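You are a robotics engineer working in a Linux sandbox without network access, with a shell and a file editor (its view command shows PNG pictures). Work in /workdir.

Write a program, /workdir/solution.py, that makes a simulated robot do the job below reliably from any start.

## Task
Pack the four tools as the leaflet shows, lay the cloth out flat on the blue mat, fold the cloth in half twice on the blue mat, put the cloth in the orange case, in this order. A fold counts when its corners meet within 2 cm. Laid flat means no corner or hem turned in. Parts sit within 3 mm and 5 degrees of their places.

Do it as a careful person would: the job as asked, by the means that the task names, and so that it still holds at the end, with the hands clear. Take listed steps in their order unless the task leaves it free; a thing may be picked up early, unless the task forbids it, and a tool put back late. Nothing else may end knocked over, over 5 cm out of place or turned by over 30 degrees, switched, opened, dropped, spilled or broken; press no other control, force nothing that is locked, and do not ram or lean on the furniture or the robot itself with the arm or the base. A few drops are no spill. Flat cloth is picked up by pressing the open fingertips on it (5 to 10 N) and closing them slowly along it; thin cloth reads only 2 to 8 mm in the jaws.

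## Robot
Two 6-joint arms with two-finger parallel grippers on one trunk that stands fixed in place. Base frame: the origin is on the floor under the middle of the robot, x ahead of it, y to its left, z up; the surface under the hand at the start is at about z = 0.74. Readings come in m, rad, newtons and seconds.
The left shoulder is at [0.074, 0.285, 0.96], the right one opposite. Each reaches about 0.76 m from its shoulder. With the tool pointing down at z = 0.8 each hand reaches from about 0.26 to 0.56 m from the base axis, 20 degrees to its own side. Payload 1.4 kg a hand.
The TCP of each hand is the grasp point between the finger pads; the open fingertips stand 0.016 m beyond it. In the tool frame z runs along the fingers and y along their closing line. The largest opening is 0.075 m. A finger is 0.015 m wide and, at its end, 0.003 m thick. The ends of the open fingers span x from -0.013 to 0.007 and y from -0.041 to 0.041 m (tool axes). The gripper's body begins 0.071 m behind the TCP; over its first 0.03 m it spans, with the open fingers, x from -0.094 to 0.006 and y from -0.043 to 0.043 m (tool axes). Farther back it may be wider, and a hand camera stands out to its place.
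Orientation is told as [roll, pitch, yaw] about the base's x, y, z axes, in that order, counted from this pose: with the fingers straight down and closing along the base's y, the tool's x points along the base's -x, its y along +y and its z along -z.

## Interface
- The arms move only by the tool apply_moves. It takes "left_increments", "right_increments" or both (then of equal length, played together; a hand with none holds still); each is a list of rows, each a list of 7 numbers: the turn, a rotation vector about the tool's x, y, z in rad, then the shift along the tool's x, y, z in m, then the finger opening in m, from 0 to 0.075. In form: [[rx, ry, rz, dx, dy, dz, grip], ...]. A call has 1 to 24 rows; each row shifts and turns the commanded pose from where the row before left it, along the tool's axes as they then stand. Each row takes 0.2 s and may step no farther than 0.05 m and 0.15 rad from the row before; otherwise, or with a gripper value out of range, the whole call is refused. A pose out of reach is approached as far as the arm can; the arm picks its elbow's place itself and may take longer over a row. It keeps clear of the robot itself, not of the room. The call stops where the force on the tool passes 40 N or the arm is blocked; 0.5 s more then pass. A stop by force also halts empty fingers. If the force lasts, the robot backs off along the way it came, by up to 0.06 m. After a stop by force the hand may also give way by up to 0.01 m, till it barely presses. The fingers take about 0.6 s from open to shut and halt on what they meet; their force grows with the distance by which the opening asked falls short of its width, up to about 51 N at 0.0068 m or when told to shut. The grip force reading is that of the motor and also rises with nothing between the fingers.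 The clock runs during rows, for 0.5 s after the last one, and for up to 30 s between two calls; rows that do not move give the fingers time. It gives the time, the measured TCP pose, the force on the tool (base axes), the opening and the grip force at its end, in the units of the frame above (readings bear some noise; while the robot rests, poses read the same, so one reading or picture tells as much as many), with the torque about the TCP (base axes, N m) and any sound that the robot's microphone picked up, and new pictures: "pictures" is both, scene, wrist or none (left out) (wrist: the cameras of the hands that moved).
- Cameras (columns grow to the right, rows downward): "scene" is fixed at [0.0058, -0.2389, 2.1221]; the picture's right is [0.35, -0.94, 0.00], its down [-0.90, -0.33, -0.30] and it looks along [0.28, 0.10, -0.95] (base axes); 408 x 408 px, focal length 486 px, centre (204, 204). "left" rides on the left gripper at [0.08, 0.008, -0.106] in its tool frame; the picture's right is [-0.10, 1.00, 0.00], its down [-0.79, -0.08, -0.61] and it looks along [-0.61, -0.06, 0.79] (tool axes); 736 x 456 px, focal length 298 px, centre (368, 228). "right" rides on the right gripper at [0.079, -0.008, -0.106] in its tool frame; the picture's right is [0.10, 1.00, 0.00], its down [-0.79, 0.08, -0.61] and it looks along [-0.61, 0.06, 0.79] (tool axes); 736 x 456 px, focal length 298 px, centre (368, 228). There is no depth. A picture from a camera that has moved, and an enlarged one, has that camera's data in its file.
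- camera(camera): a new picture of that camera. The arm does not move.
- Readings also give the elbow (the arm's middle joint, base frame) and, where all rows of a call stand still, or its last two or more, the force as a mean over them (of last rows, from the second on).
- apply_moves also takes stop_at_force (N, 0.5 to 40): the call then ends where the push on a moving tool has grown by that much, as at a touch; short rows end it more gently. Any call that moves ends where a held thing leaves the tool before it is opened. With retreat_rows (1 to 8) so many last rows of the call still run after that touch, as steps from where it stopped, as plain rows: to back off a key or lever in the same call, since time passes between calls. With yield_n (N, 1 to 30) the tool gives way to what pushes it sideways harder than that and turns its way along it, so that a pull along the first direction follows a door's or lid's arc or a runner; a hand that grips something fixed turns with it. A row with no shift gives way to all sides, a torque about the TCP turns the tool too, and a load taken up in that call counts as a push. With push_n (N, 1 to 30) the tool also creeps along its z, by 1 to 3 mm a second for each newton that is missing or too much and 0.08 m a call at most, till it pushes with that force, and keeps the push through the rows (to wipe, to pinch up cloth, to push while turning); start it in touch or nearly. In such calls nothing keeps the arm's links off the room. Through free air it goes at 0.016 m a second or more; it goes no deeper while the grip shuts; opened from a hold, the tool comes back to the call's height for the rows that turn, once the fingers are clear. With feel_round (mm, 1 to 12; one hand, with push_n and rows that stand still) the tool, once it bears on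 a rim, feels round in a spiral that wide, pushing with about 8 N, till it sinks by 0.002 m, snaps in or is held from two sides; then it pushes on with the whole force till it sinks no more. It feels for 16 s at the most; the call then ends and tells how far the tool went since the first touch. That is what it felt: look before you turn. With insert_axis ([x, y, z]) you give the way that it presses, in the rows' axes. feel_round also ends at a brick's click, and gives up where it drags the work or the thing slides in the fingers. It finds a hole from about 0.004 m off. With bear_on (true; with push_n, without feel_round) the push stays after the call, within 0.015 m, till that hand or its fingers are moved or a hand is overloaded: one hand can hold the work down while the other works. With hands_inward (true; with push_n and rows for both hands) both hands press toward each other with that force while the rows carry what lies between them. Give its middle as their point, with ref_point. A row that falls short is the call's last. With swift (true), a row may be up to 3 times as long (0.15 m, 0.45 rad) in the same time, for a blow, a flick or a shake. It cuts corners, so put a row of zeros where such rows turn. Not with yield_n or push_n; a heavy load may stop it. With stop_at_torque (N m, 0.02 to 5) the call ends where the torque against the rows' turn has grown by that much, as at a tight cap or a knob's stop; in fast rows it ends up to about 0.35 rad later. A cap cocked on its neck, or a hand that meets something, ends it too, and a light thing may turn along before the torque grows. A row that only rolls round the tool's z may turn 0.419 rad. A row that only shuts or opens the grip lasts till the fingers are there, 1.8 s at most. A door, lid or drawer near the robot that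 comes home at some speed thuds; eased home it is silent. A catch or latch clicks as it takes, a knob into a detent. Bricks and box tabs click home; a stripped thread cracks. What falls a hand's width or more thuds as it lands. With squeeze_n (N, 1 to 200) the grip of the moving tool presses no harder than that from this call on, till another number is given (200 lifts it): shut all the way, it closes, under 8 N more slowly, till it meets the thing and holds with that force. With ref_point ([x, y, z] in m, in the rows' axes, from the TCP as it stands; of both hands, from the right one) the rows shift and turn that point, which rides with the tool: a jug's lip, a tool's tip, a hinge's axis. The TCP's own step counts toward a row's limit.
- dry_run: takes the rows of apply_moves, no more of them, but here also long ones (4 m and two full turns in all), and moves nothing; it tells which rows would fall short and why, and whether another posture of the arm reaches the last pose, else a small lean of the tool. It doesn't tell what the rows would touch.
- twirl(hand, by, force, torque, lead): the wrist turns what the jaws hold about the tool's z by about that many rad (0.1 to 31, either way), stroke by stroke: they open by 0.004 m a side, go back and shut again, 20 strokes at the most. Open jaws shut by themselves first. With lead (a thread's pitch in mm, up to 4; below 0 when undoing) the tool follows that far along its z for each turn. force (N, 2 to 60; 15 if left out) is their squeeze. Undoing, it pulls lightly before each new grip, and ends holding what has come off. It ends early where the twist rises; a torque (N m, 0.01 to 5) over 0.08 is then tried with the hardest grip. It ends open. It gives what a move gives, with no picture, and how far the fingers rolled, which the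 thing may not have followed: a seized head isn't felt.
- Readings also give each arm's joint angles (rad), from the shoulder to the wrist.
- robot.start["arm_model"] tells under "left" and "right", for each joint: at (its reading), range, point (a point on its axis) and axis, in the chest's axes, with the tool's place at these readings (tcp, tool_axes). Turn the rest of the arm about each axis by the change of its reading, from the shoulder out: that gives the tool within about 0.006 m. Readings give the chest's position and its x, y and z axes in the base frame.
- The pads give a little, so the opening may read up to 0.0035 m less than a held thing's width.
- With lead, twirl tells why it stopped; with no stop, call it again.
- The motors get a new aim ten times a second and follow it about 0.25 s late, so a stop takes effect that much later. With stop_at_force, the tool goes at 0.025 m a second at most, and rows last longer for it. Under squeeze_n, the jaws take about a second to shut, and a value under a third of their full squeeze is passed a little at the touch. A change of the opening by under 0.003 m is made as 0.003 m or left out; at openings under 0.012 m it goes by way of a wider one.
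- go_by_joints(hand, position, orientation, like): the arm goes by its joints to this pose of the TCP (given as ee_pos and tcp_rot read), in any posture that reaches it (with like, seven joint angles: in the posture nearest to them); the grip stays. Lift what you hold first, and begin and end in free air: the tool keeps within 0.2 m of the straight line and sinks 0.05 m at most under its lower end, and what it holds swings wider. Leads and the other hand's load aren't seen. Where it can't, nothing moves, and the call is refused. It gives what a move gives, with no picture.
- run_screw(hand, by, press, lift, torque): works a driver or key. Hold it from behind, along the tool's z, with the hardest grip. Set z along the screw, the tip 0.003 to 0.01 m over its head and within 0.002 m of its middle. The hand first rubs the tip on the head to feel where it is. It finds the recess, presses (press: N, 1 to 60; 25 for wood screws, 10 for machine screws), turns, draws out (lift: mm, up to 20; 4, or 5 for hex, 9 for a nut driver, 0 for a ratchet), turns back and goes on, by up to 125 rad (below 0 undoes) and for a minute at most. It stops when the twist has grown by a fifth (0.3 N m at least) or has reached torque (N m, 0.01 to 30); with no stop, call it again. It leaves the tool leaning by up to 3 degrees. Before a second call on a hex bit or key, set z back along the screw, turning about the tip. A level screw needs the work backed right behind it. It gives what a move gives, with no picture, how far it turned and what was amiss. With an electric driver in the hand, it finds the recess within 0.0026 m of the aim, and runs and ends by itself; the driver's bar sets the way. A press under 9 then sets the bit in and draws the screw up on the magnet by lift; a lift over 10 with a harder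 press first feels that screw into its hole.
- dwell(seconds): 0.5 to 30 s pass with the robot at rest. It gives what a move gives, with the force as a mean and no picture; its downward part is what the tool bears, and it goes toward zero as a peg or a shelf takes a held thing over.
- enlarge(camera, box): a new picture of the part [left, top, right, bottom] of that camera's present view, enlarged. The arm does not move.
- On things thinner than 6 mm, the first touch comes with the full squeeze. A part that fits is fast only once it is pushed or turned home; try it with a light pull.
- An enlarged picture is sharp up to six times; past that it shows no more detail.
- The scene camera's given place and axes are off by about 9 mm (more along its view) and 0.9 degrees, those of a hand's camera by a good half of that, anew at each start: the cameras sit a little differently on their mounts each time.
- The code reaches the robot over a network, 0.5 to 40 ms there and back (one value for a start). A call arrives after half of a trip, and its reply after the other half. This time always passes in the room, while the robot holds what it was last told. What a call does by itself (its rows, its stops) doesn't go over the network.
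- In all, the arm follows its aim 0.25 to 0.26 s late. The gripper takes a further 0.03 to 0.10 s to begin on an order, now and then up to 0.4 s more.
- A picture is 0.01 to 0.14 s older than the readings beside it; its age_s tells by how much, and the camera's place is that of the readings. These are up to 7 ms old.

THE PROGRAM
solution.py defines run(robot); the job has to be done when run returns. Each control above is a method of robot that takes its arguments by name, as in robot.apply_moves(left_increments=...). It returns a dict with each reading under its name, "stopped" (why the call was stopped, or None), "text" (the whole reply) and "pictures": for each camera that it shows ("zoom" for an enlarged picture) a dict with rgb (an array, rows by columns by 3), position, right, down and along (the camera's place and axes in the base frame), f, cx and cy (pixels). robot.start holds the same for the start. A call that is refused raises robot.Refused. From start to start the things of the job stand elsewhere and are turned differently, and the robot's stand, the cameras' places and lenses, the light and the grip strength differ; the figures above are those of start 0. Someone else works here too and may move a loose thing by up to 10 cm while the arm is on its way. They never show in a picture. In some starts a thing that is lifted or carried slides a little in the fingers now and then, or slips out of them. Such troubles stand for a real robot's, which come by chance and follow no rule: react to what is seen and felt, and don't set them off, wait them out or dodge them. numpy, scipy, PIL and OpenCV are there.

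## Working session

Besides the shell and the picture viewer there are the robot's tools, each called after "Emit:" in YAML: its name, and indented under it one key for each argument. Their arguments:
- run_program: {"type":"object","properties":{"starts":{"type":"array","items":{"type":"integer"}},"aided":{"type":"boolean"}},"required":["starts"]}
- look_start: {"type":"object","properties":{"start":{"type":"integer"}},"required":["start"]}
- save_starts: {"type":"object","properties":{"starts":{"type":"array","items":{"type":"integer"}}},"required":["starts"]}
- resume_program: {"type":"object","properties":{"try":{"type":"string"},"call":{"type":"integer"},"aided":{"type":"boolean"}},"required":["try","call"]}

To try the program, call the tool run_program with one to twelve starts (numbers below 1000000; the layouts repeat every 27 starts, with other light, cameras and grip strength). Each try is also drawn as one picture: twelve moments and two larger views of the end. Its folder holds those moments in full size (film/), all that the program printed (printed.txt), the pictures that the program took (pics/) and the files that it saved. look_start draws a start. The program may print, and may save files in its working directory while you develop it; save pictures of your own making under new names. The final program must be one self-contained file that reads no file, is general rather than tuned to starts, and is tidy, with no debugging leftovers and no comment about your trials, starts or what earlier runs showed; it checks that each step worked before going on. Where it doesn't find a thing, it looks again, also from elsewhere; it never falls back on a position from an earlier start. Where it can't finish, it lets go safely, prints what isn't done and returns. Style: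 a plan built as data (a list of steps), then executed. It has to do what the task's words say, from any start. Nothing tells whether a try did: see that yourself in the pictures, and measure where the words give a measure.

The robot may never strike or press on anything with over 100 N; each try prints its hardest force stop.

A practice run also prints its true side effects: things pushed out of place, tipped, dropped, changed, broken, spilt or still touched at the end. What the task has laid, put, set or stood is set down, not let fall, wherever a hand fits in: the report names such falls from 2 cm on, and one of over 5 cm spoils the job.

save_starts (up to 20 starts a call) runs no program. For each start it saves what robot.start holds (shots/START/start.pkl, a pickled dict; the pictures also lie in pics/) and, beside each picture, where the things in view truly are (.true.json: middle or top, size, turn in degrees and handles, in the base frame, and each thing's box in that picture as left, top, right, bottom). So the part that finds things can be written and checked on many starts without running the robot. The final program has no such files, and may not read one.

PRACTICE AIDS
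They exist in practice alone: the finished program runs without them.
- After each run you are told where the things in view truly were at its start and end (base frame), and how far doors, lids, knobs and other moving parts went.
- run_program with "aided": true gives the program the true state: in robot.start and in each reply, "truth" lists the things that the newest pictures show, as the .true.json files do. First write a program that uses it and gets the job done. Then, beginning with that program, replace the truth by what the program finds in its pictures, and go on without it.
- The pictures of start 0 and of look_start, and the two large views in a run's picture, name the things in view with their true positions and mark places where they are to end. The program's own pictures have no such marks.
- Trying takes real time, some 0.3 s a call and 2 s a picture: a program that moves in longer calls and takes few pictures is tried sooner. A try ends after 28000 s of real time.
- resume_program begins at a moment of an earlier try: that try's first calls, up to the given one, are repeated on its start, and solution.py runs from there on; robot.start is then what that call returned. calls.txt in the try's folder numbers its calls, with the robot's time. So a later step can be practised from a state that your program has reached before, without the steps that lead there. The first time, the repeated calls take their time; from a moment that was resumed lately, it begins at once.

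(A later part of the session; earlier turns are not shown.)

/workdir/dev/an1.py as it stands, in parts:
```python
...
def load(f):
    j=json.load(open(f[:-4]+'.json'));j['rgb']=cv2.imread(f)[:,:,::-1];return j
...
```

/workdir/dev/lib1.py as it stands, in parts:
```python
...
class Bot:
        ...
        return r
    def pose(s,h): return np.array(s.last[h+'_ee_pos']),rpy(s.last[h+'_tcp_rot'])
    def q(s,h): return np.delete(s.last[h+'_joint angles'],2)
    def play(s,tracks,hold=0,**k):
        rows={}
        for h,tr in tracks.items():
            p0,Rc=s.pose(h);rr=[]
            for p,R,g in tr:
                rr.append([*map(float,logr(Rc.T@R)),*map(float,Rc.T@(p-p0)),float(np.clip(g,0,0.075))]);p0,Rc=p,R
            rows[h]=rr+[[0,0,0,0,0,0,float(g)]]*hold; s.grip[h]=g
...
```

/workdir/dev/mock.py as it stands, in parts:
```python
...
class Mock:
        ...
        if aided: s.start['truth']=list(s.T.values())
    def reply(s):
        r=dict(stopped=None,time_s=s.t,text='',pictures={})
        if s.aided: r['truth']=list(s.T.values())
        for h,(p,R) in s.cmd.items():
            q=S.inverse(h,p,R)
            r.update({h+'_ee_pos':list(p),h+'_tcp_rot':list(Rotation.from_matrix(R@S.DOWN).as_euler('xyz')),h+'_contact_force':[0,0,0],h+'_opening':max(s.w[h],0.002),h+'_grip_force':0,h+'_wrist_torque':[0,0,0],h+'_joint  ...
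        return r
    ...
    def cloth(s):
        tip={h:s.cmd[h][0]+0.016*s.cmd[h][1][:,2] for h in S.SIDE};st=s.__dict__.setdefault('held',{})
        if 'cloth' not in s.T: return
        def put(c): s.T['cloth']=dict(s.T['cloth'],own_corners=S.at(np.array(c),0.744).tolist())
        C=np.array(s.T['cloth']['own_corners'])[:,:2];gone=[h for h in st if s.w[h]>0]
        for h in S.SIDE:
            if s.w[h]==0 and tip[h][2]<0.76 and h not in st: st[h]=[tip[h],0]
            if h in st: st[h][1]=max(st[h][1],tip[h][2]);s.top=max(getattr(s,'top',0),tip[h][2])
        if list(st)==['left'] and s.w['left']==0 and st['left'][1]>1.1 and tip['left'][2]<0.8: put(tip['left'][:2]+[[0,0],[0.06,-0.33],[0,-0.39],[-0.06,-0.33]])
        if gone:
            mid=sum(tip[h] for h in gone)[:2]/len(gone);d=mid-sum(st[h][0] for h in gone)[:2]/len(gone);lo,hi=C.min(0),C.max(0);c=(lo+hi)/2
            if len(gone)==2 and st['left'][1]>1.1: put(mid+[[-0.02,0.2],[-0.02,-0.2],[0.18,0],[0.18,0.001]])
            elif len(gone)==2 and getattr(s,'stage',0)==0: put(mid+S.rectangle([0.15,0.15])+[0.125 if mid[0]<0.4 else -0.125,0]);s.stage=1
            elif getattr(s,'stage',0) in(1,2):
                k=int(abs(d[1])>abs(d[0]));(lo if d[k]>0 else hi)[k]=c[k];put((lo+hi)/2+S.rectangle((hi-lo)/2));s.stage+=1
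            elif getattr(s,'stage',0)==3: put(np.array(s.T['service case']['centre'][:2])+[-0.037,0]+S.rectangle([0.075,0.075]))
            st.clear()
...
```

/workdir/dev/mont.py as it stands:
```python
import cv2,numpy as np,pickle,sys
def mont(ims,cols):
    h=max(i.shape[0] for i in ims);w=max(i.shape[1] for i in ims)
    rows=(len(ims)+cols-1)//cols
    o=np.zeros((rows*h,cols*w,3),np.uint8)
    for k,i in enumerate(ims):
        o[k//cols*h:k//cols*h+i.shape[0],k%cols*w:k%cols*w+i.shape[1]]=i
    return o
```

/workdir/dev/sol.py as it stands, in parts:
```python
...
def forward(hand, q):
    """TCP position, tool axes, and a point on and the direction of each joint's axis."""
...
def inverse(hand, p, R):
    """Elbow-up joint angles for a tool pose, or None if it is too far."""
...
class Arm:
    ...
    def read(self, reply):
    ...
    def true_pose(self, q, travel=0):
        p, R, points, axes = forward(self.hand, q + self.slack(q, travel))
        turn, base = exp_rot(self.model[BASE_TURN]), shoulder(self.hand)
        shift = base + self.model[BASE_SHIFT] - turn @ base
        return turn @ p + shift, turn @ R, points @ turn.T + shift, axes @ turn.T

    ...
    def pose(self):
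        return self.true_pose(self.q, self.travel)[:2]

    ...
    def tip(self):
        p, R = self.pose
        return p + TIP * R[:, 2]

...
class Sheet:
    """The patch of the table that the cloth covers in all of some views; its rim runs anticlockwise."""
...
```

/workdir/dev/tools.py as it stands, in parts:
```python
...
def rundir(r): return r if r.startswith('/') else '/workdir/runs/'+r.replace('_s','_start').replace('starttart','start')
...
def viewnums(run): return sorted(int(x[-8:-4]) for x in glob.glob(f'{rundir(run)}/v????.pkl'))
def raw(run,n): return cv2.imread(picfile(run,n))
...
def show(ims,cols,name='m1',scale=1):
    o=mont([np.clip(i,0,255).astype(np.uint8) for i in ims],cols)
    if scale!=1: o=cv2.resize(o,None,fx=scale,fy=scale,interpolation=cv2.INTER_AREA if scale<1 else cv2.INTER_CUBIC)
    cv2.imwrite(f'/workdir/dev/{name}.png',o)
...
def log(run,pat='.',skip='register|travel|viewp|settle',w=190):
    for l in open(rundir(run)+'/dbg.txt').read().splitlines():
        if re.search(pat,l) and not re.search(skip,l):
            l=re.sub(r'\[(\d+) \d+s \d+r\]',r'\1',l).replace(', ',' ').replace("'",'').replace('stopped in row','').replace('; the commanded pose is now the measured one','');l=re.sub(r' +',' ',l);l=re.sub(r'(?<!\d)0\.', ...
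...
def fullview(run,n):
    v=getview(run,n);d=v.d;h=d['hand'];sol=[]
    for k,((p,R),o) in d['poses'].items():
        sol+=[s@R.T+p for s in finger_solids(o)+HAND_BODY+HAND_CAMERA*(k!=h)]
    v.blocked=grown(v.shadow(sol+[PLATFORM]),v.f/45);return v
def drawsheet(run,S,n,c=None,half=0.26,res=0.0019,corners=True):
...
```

```bash
cd /workdir/dev; grep -v -E "register|viewp" /tmp/mock/dbg.txt | cut -c1-250 | head -50
```

```text
[79 2s 0r] travel left 15 0.023 0.015
[81 5s 1r] flat? [0.223 0.307 0.223 0.307] [0.023 0.001 0.004 0.015] 0.71 -0.039 0.1
[81 5s 1r] edge [[0.588, -0.077], [0.554, 0.226]] [True, np.True_]
[85 11s 1r] pressed {'right': [-24.0, -14.0, -39.0], 'left': [-16.0, -1.0, -28.0]}
[86 14s 1r] shut {'right': (0.002, [-23.0, -16.0, -37.0]), 'left': (0.002, [-15.0, 1.0, -26.0])}
[87 15s 1r] PINCH 0 {'right': (0.002, True, 87, 28, [0.558, -0.072]), 'left': (0.002, True, -84, 0, [0.528, 0.209])}
[90 20s 1r] cloth hung [[342, 193, 743], [556, 229, 743], [585, -75, 751], [365, -80, 744]] 0.83 0.767
[91 24s 1r] cloth laid [[342, 193, 743], [556, 229, 743], [585, -75, 751], [365, -80, 744]] 0.83 0.767
[93 27s 1r] cloth released [[251, -99, 744], [551, -99, 744], [551, 201, 744], [251, 201, 744]] 0.83 0.767
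[96 30s 1r] travel left 14 0.051 0.015
[99 33s 1r] checkpoint 99 sheet_views trailing
[99 33s 1r] flat? [0.3 0.3 0.3 0.3] [0.003 0.003 0.003 0.002] 1.001 0.009 0.0
[99 33s 1r] edge [[0.253, 0.199], [0.254, -0.097]] [True, np.True_]
[103 38s 1r] pressed {'right': [-7.0, -4.0, -13.0], 'left': [-7.0, 1.0, -8.0]}
[104 41s 1r] shut {'right': (0.002, [-8.0, -3.0, -14.0]), 'left': (0.002, [-9.0, 0.0, -9.0])}
[105 42s 1r] PINCH 0 {'right': (0.002, True, 90, 0, [0.282, -0.083]), 'left': (0.002, True, -90, 0, [0.281, 0.185])}
[108 46s 1r] cloth hung [[251, -99, 744], [551, -99, 744], [551, 201, 744], [251, 201, 744]] 0.83 0.767
[109 51s 1r] cloth laid [[251, -99, 744], [551, -99, 744], [551, 201, 744], [251, 201, 744]] 0.83 0.767
[111 54s 2r] cloth released [[401, -99, 744], [551, -99, 744], [551, 201, 744], [401, 201, 744]] 0.83 0.767
[114 57s 2r] travel left 14 0.051 0.015
[117 59s 2r] checkpoint 117 sheet_views trailing
[117 59s 2r] flat? [0.15  0.299 0.15  0.298] [0.002 0.003 0.002 0.004] 0.499 -0.047 -0.0
[117 59s 2r] edge [[0.547, -0.097], [0.549, 0.199]] [np.True_, True]
[121 65s 2r] pressed {'left': [-17.0, 0.0, -28.0], 'right': [-16.0, -5.0, -32.0]}
[122 68s 2r] shut {'left': (0.002, [-16.0, 2.0, -26.0]), 'right': (0.002, [-15.0, -7.0, -30.0])}
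[123 69s 2r] PINCH 0 {'left': (0.002, True, -90, 0, [0.521, 0.185]), 'right': (0.002, True, 90, 5, [0.519, -0.084])}
[126 73s 2r] cloth hung [[401, -99, 744], [551, -99, 744], [551, 201, 744], [401, 201, 744]] 0.83 0.767
[127 77s 2r] cloth laid [[401, -99, 744], [551, -99, 744], [551, 201, 744], [401, 201, 744]] 0.83 0.767
[129 80s 2r] cloth released [[476, -99, 744], [551, -99, 744], [551, 201, 744], [476, 201, 744]] 0.83 0.767
[132 83s 2r] travel left 14 0.051 0.015
[135 86s 3r] checkpoint 135 sheet_views trailing
[135 86s 3r] flat? [0.078 0.299 0.078 0.299] [0.003 0.003 0.003 0.006] 0.252 -0.046 0.01
[135 86s 3r] edge [[0.478, 0.198], [0.477, -0.097]] [np.True_, True]
[139 92s 3r] pressed {'left': [-16.0, 2.0, -26.0], 'right': [-16.0, -5.0, -30.0]}
[140 94s 3r] shut {'left': (0.002, [-17.0, -0.0, -29.0]), 'right': (0.002, [-16.0, -4.0, -32.0])}
[141 95s 3r] PINCH 0 {'left': (0.002, True, -90, 0, [0.506, 0.184]), 'right': (0.002, True, 90, 5, [0.505, -0.084])}
[144 99s 3r] cloth hung [[476, -99, 744], [551, -99, 744], [551, 201, 744], [476, 201, 744]] 0.83 0.767
[145 103s 3r] cloth laid [[476, -99, 744], [551, -99, 744], [551, 201, 744], [476, 201, 744]] 0.83 0.767
[147 106s 3r] cloth released [[313, -350, 744], [463, -350, 744], [463, -200, 744], [313, -200, 744]] 0.83 0.767
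[151 110s 3r] checkpoint 151 sheet_views trailing
[151 110s 3r] flat? [0.149 0.149 0.149 0.149] [0.001 0.003 0.003 0.003] 0.247 0.204 0.01
[151 110s 4r] travel right 17 0.057 0.015
[152 112s 5r] TROUBLE no tip of the cloth is in reach
[155 116s 5r] travel left 13 0.062 0.015
[163 127s 5r] checkpoint 163 sheet_views trailing
[163 127s 5r] flat? [0.15 0.15 0.15 0.15] [0.002 0.004 0.003 0.004] 0.247 0.204 0.0
[163 127s 5r] travel right 17 0.057 0.015
[164 129s 5r] TROUBLE no tip of the cloth is in reach
[167 133s 5r] travel left 13 0.062 0.015
[175 144s 5r] checkpoint 175 sheet_views trailing
```

```bash
cd /workdir/dev; python - <<'E'
s=open('/workdir/dev/mock.py').read()
s=s.replace('''        for h,(p,R) in s.cmd.items():
            q=S.inverse(h,p,R)
''','''        for h in s.cmd:
            p,R=s.pose(h);q=S.inverse(h,p,R)
''')
s=s.replace("    def reply(s):",'''    def pose(s,h):
        p,R=s.cmd[h];q=S.inverse(h,p,R);a=s.arm[h]
        for _ in range(4):
            tp,tR,pts,ax=a.true_pose(q);tip=tp+0.016*tR[:,2]
            if tip[2]>=0.7415: break
            J=np.cross(ax,tip-pts)[:,2];q=q+J/S.STIFFNESS*(0.742-tip[2])/(J*J/S.STIFFNESS).sum()
        return S.forward(h,q)[:2]
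    def reply(s):''')
s=s.replace("tip={h:s.cmd[h][0]+0.016*s.cmd[h][1][:,2] for h in S.SIDE};","r=s.reply();[a.read(r) for a in s.arm.values()];tip={h:s.arm[h].tip for h in S.SIDE};")
open('/workdir/dev/mock.py','w').write(s)
E
python mock.py 012_start21:75; grep -v -E "register|viewp" /tmp/mock/dbg.txt | cut -c1-220 | head -50
```

```text
r/runs/012_start21/state0075.pkl
012_start21:75 sim 75 cpu 2
[79 2s 0r] travel left 15 0.023 0.015
[81 5s 1r] flat? [0.223 0.307 0.223 0.307] [0.023 0.001 0.004 0.015] 0.71 -0.039 0.1
[81 5s 1r] edge [[0.588, -0.077], [0.554, 0.226]] [True, np.True_]
[85 11s 1r] pressed {'right': [-6.0, -2.0, -2.0], 'left': [-4.0, -0.0, -0.0]}
[86 14s 1r] shut {'right': (0.002, [-5.0, -4.0, -2.0]), 'left': (0.002, [-3.0, 1.0, -0.0])}
[87 15s 1r] PINCH 0 {'right': (0.002, True, 87, 28, [0.558, -0.072]), 'left': (0.002, True, -84, 0, [0.528, 0.209])}
[90 20s 1r] cloth hung [[342, 193, 743], [556, 229, 743], [585, -75, 751], [365, -80, 744]] 0.83 0.767
[91 24s 1r] cloth laid [[342, 193, 743], [556, 229, 743], [585, -75, 751], [365, -80, 744]] 0.83 0.767
[93 27s 1r] cloth released [[266, -100, 744], [566, -100, 744], [566, 200, 744], [266, 200, 744]] 0.83 0.767
[96 30s 1r] travel left 15 0.028 0.015
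[99 33s 1r] checkpoint 99 sheet_views trailing
[99 33s 1r] flat? [0.3 0.3 0.3 0.3] [0.002 0.003 0.004 0.003] 0.998 -0.007 0.0
[103 40s 1r] pressed {'right': [-5.0, -2.0, -1.0], 'left': [-4.0, -0.0, -0.0]}
[104 42s 2r] shut {'right': (0.002, [-4.0, -3.0, -1.0]), 'left': (0.002, [-3.0, 2.0, -0.0])}
[105 44s 2r] PINCH 0 {'right': (0.002, True, 90, 14, [0.539, -0.089]), 'left': (0.002, True, -90, 0, [0.539, 0.186])}
[108 48s 2r] cloth folded [[266, -100, 744], [566, -100, 744], [566, 200, 744], [266, 200, 744]] 0.83 0.767
[112 51s 2r] cloth released [[266, -100, 744], [416, -100, 744], [416, 200, 744], [266, 200, 744]] 0.83 0.767
[116 55s 2r] checkpoint 116
[116 55s 2r] travel right 17 0.057 0.015
[117 57s 2r] travel left 12 0.038 0.015
[120 61s 2r] pressed {'left': [-1.0, 0.0, -0.0]}
[121 63s 2r] shut {'left': (0.002, [-1.0, 1.0, -0.0])}
[122 64s 2r] PINCH 0 {'left': (0.002, True, 0, 0, [0.341, 0.171])}
[123 64s 2r] tight 0.001 {'left': [0.34, -0.033, 0.827]}
[123 64s 2r] tight -0.001 {'left': [0.34, -0.048, 0.803]}
[123 64s 2r] tight -0.0 {'left': [0.34, -0.053, 0.776]}
[124 68s 2r] cloth folded [[266, -100, 744], [416, -100, 744], [416, 200, 744], [266, 200, 744]] 0.83 0.767
[127 71s 2r] cloth released [[266, -100, 744], [416, -100, 744], [416, 50, 744], [266, 50, 744]] 0.83 0.767
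[131 75s 2r] checkpoint 131
```

Emit:
resume_program:
  try: "012_start21"
  call: 74
  aided: true

```text
start 21: the program ran to its end; ended at 404 s after 191 calls; force stops 0; side effects: none; picture: runs/017_start21/film.png
truly, at the start (base frame, m): screen spray middle [0.677, -0.191, 0.793], turned -82.0 degrees; module puller middle [0.771, -0.362, 0.772], turned -9.0 degrees; dusting brush middle [0.511, -0.464, 0.785], turned 25.0 degrees; pocket torch middle [0.724, -0.267, 0.782], turned -36.0 degrees; cloth middle [0.405, 0.409, 0.759], its own corners [[0.278, 0.442, 0.745], [0.349, 0.39, 0.741], [0.469, 0.353, 0.741], [0.425, 0.484, 0.752]], 26% lying open; blue mat top [0.46, 0.06, 0.742], turned -90.0 degrees; orange case top [0.388, -0.275, 0.744], turned -90.0 degrees; service case middle [0.425, -0.275, 0.758], turned -90.0 degrees; brush holder middle [0.62, -0.245, 0.749], turned -90.0 degrees
truly, at the end (base frame, m): screen spray middle [0.677, -0.191, 0.793], turned -82.0 degrees; module puller middle [0.771, -0.362, 0.772], turned -9.0 degrees; dusting brush middle [0.511, -0.464, 0.785], turned 25.0 degrees; pocket torch middle [0.724, -0.267, 0.782], turned -36.0 degrees; cloth middle [0.36, 0.05, 0.748], its own corners [[0.314, 0.199, 0.743], [0.468, 0.199, 0.743], [0.453, -0.103, 0.743], [0.293, -0.09, 0.743]], 63% lying open; blue mat top [0.46, 0.06, 0.742], turned -90.0 degrees; orange case top [0.388, -0.275, 0.744], turned -90.0 degrees; service case middle [0.425, -0.275, 0.758], turned -90.0 degrees
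r/runs/012_start21/state0075.pkl
EXC Trouble('the cloth does not lie flat') [70, 1404, 1325]
```

```bash
cd /workdir/dev; cat >> tools.py <<'E'
def sheets(run): return sorted(int(x[-8:-4]) for x in glob.glob(f'{rundir(run)}/sheet????.pkl'))
def sheetpic(run,n,half=0.26,res=0.0019,k=-1):
    d=pickle.load(open(f'{rundir(run)}/sheet{n:04d}.pkl','rb'));V=[fullview(run,i) for i in d['views']]
    return drawsheet(run,Sheet(V),d['views'][k],half=half,res=res)
E
cat > q1.py <<'E'
from tools import *
r='017_start21';log(r,'flat|PINCH|TROUB|!!|cloth|edge',w=170)
show([sheetpic(r,n,0.22,0.0013) for n in sheets(r)][:15],5)
E
python q1.py | head -60
```

```text
81 flat? [.28 .309 .28 .309] [.021 .002 .021 .012] .891 -.037 .05
81 edge [[.586 -.078] [.553 .221]] [True np.True_]
87 PINCH 0 {right: (.0019 True 87 28 [.557 -.07]) left: (.0019 True -84 0 [.527 .204])}
90 cloth hung [[241 200 793] [259 200 1046] [247 -97 1049] [242 -90 795]] .12 1.075
91 cloth laid [[314 213 748] [544 202 743] [538 -98 748] [331 -98 751]] .71 .774
93 cloth released [[314 213 748] [547 207 743] [534 -100 743] [331 -98 751]] .75 .772
99 flat? [.261 .312 .261 .312] [.022 .02 .006 .006] .805 -.047 -.01
99 edge [[.32 .212] [.336 -.096]] [True np.True_]
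100 !! right hand out of reach approached as far as the arm can: row 3 (row 3: the arm would meet the other arm; short by .004 m and .017 rad)
103 !! right hand out of reach approached as far as the arm can: row 1 (row 1: the arm would meet the other arm; short by .012 m and .07 rad)
105 PINCH 0 {right: (.0 True 93 0 [.363 -.08]) left: (.0 True -87 0 [.348 .199])}
113 PINCH 1 {right: (.0019 True 93 0 [.367 -.08]) left: (.0019 True -87 0 [.352 .199])}
116 cloth hung [[607 202 1027] [603 220 817] [617 -89 792] [608 -101 1034]] .12 1.072
117 cloth laid [[286 201 752] [519 215 743] [538 -93 748] [312 -105 743]] .73 .773
119 cloth released [[282 198 743] [519 215 743] [538 -93 748] [290 -97 743]] .83 .768
123 flat? [.267 .316 .267 .316] [.014 .007 .014 .011] .887 -.006 .06
123 edge [[.539 -.09] [.514 .212]] [True np.True_]
129 PINCH 0 {right: (.0019 True 95 0 [.51 -.079]) left: (.0019 True -85 0 [.488 .196])}
132 cloth hung [[258 207 796] [251 204 1046] [255 -104 1049] [240 -102 801]] .09 1.077
133 cloth laid [[324 208 751] [541 208 742] [540 -106 743] [331 -100 756]] .7 .772
135 cloth released [[324 208 751] [545 205 743] [542 -106 743] [331 -100 756]] .8 .771
141 flat? [.252 .319 .252 .319] [.017 .002 .007 .011] .856 -.039 .0
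141 edge [[.33 .206] [.339 -.099]] [np.True_ True]
147 PINCH 0 {right: (.0019 True 92 0 [.366 -.085]) left: (.0019 True -88 0 [.358 .193])}
150 cloth hung [[601 204 1052] [599 205 812] [609 -109 805] [596 -66 1044]] .09 1.082
151 cloth laid [[295 204 743] [506 207 743] [523 -107 743] [288 -69 747]] .76 .766
153 cloth released [[273 193 743] [506 207 743] [522 -107 743] [278 -64 743]] .84 .762
157 flat? [.262 .317 .262 .317] [.022 .003 .007 .005] .897 -.007 .04
157 edge [[.535 -.105] [.52 .208]] [True np.True_]
163 PINCH 0 {right: (.0019 True 93 0 [.507 -.093]) left: (.0019 True -87 0 [.493 .193])}
166 cloth hung [[261 205 823] [255 202 1045] [239 -98 1043] [254 -95 823]] .11 1.085
167 cloth laid [[366 205 747] [537 203 746] [539 -107 744] [362 -96 754]] .63 .767
169 cloth released [[366 205 747] [540 201 750] [576 -108 743] [362 -96 754]] .67 .763
175 flat? [.227 .318 .227 .318] [.017 .003 .004 .015] .745 -.038 .01
175 edge [[.374 .206] [.367 -.092]] [np.True_ True]
181 PINCH 0 {left: (.0 True -91 0 [.402 .192]) right: (.0019 True 89 0 [.395 -.079])}
188 PINCH 1 {left: (.0019 True -91 0 [.406 .191])}
190 cloth hung [[599 199 1052] [596 201 814] [608 -109 805] [599 -100 1045]] .1 1.082
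191 cloth laid [[295 201 743] [499 198 743] [522 -109 743] [298 -110 746]] .71 .769
193 cloth released [[272 190 743] [499 198 743] [522 -109 743] [276 -102 743]] .81 .764
197 flat? [.263 .317 .263 .317] [.009 .002 .015 .006] .905 -.006 .04
197 edge [[.537 -.107] [.512 .203]] [True np.True_]
203 PINCH 0 {right: (.0019 True 95 0 [.508 -.096]) left: (.0019 True -85 0 [.485 .186])}
206 cloth hung [[257 204 817] [246 199 1042] [256 -102 1045] [248 -103 828]] .11 1.086
207 cloth laid [[345 204 749] [530 201 743] [539 -104 742] [341 -94 746]] .64 .77
209 cloth released [[345 204 749] [533 201 751] [540 -104 749] [341 -94 746]] .69 .769
215 flat? [.243 .321 .243 .321] [.011 .003 .015 .013] .783 -.039 -.01
215 edge [[.348 .201] [.345 -.092]] [True np.True_]
221 PINCH 0 {left: (.0019 True -91 0 [.384 .185]) right: (.0022 True 89 0 [.373 -.078])}
224 cloth hung [[605 198 1046] [577 206 834] [589 -99 818] [595 -85 1045]] .11 1.086
225 cloth laid [[301 198 744] [485 202 743] [487 -95 743] [301 -92 743]] .66 .774
227 cloth released [[283 188 742] [485 202 743] [487 -95 743] [289 -86 743]] .76 .76
231 flat? [.25 .316 .25 .316] [.013 .012 .01 .015] .834 -.01 .04
231 edge [[.509 -.1] [.499 .211]] [True np.True_]
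237 PINCH 0 {right: (.0019 True 92 0 [.48 -.087]) left: (.0016 True -88 0 [.472 .196])}
240 cloth hung [[244 206 834] [257 186 1041] [249 -105 1039] [248 -89 827]] .11 1.082
241 cloth laid [[384 206 743] [537 188 743] [538 -106 743] [346 -79 743]] .68 .771
243 cloth released [[384 206 743] [538 184 747] [538 -106 744] [346 -79 743]] .71 .765
249 flat? [.243 .316 .243 .316] [.005 .004 .023 .01 ] .775 -.039 -.04
249 edge [[.359 .209] [.344 -.092]] [np.True_ True]
```

View /workdir/dev/m1.png

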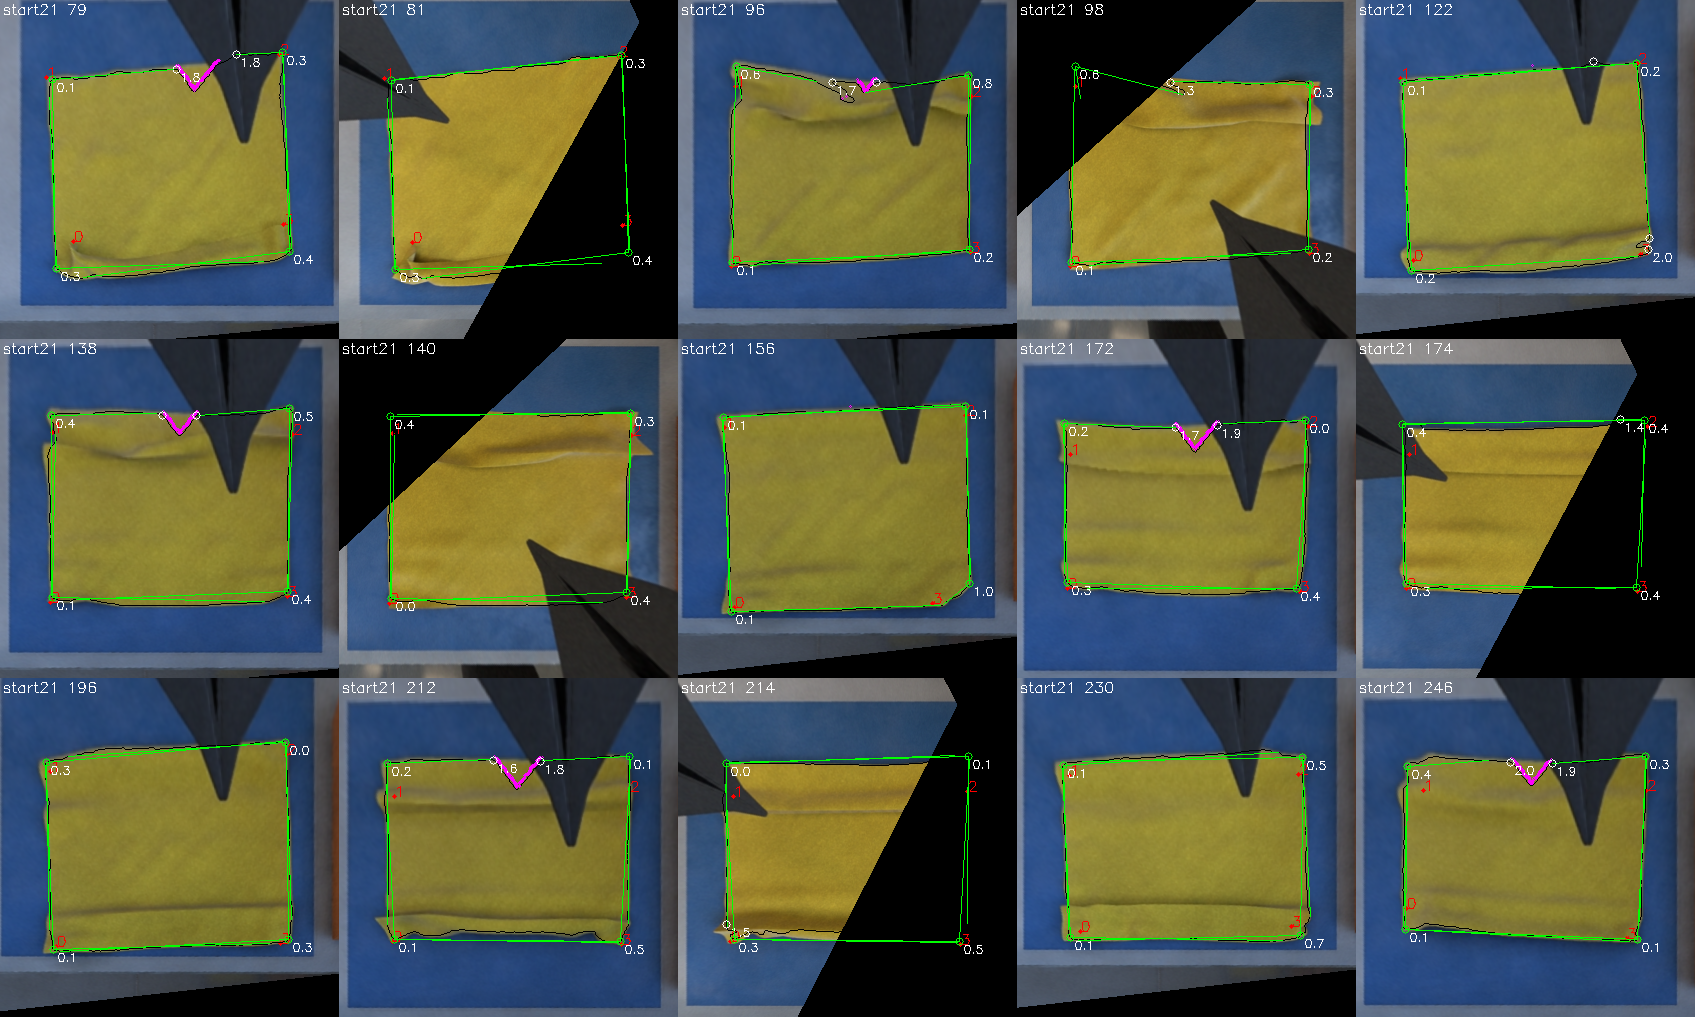

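```bash
cd /workdir/dev; cat > q1.py <<'E'
from tools import *
r='017_start21';ns=viewnums(r);print(ns[:40])
pick=[88,89,95,96,114,115,121,122,130,131,137,138]
show([raw(r,n)[0:400,120:620] for n in pick if n in ns],4,scale=0.95)
E
python q1.py
```

```text
[78, 79, 81, 83, 84, 88, 89, 95, 96, 98, 101, 102, 106, 107, 109, 110, 114, 115, 121, 122, 125, 126, 130, 131, 137, 138, 140, 143, 144, 148, 149, 155, 156, 159, 160, 164, 165, 171, 172, 174]
```

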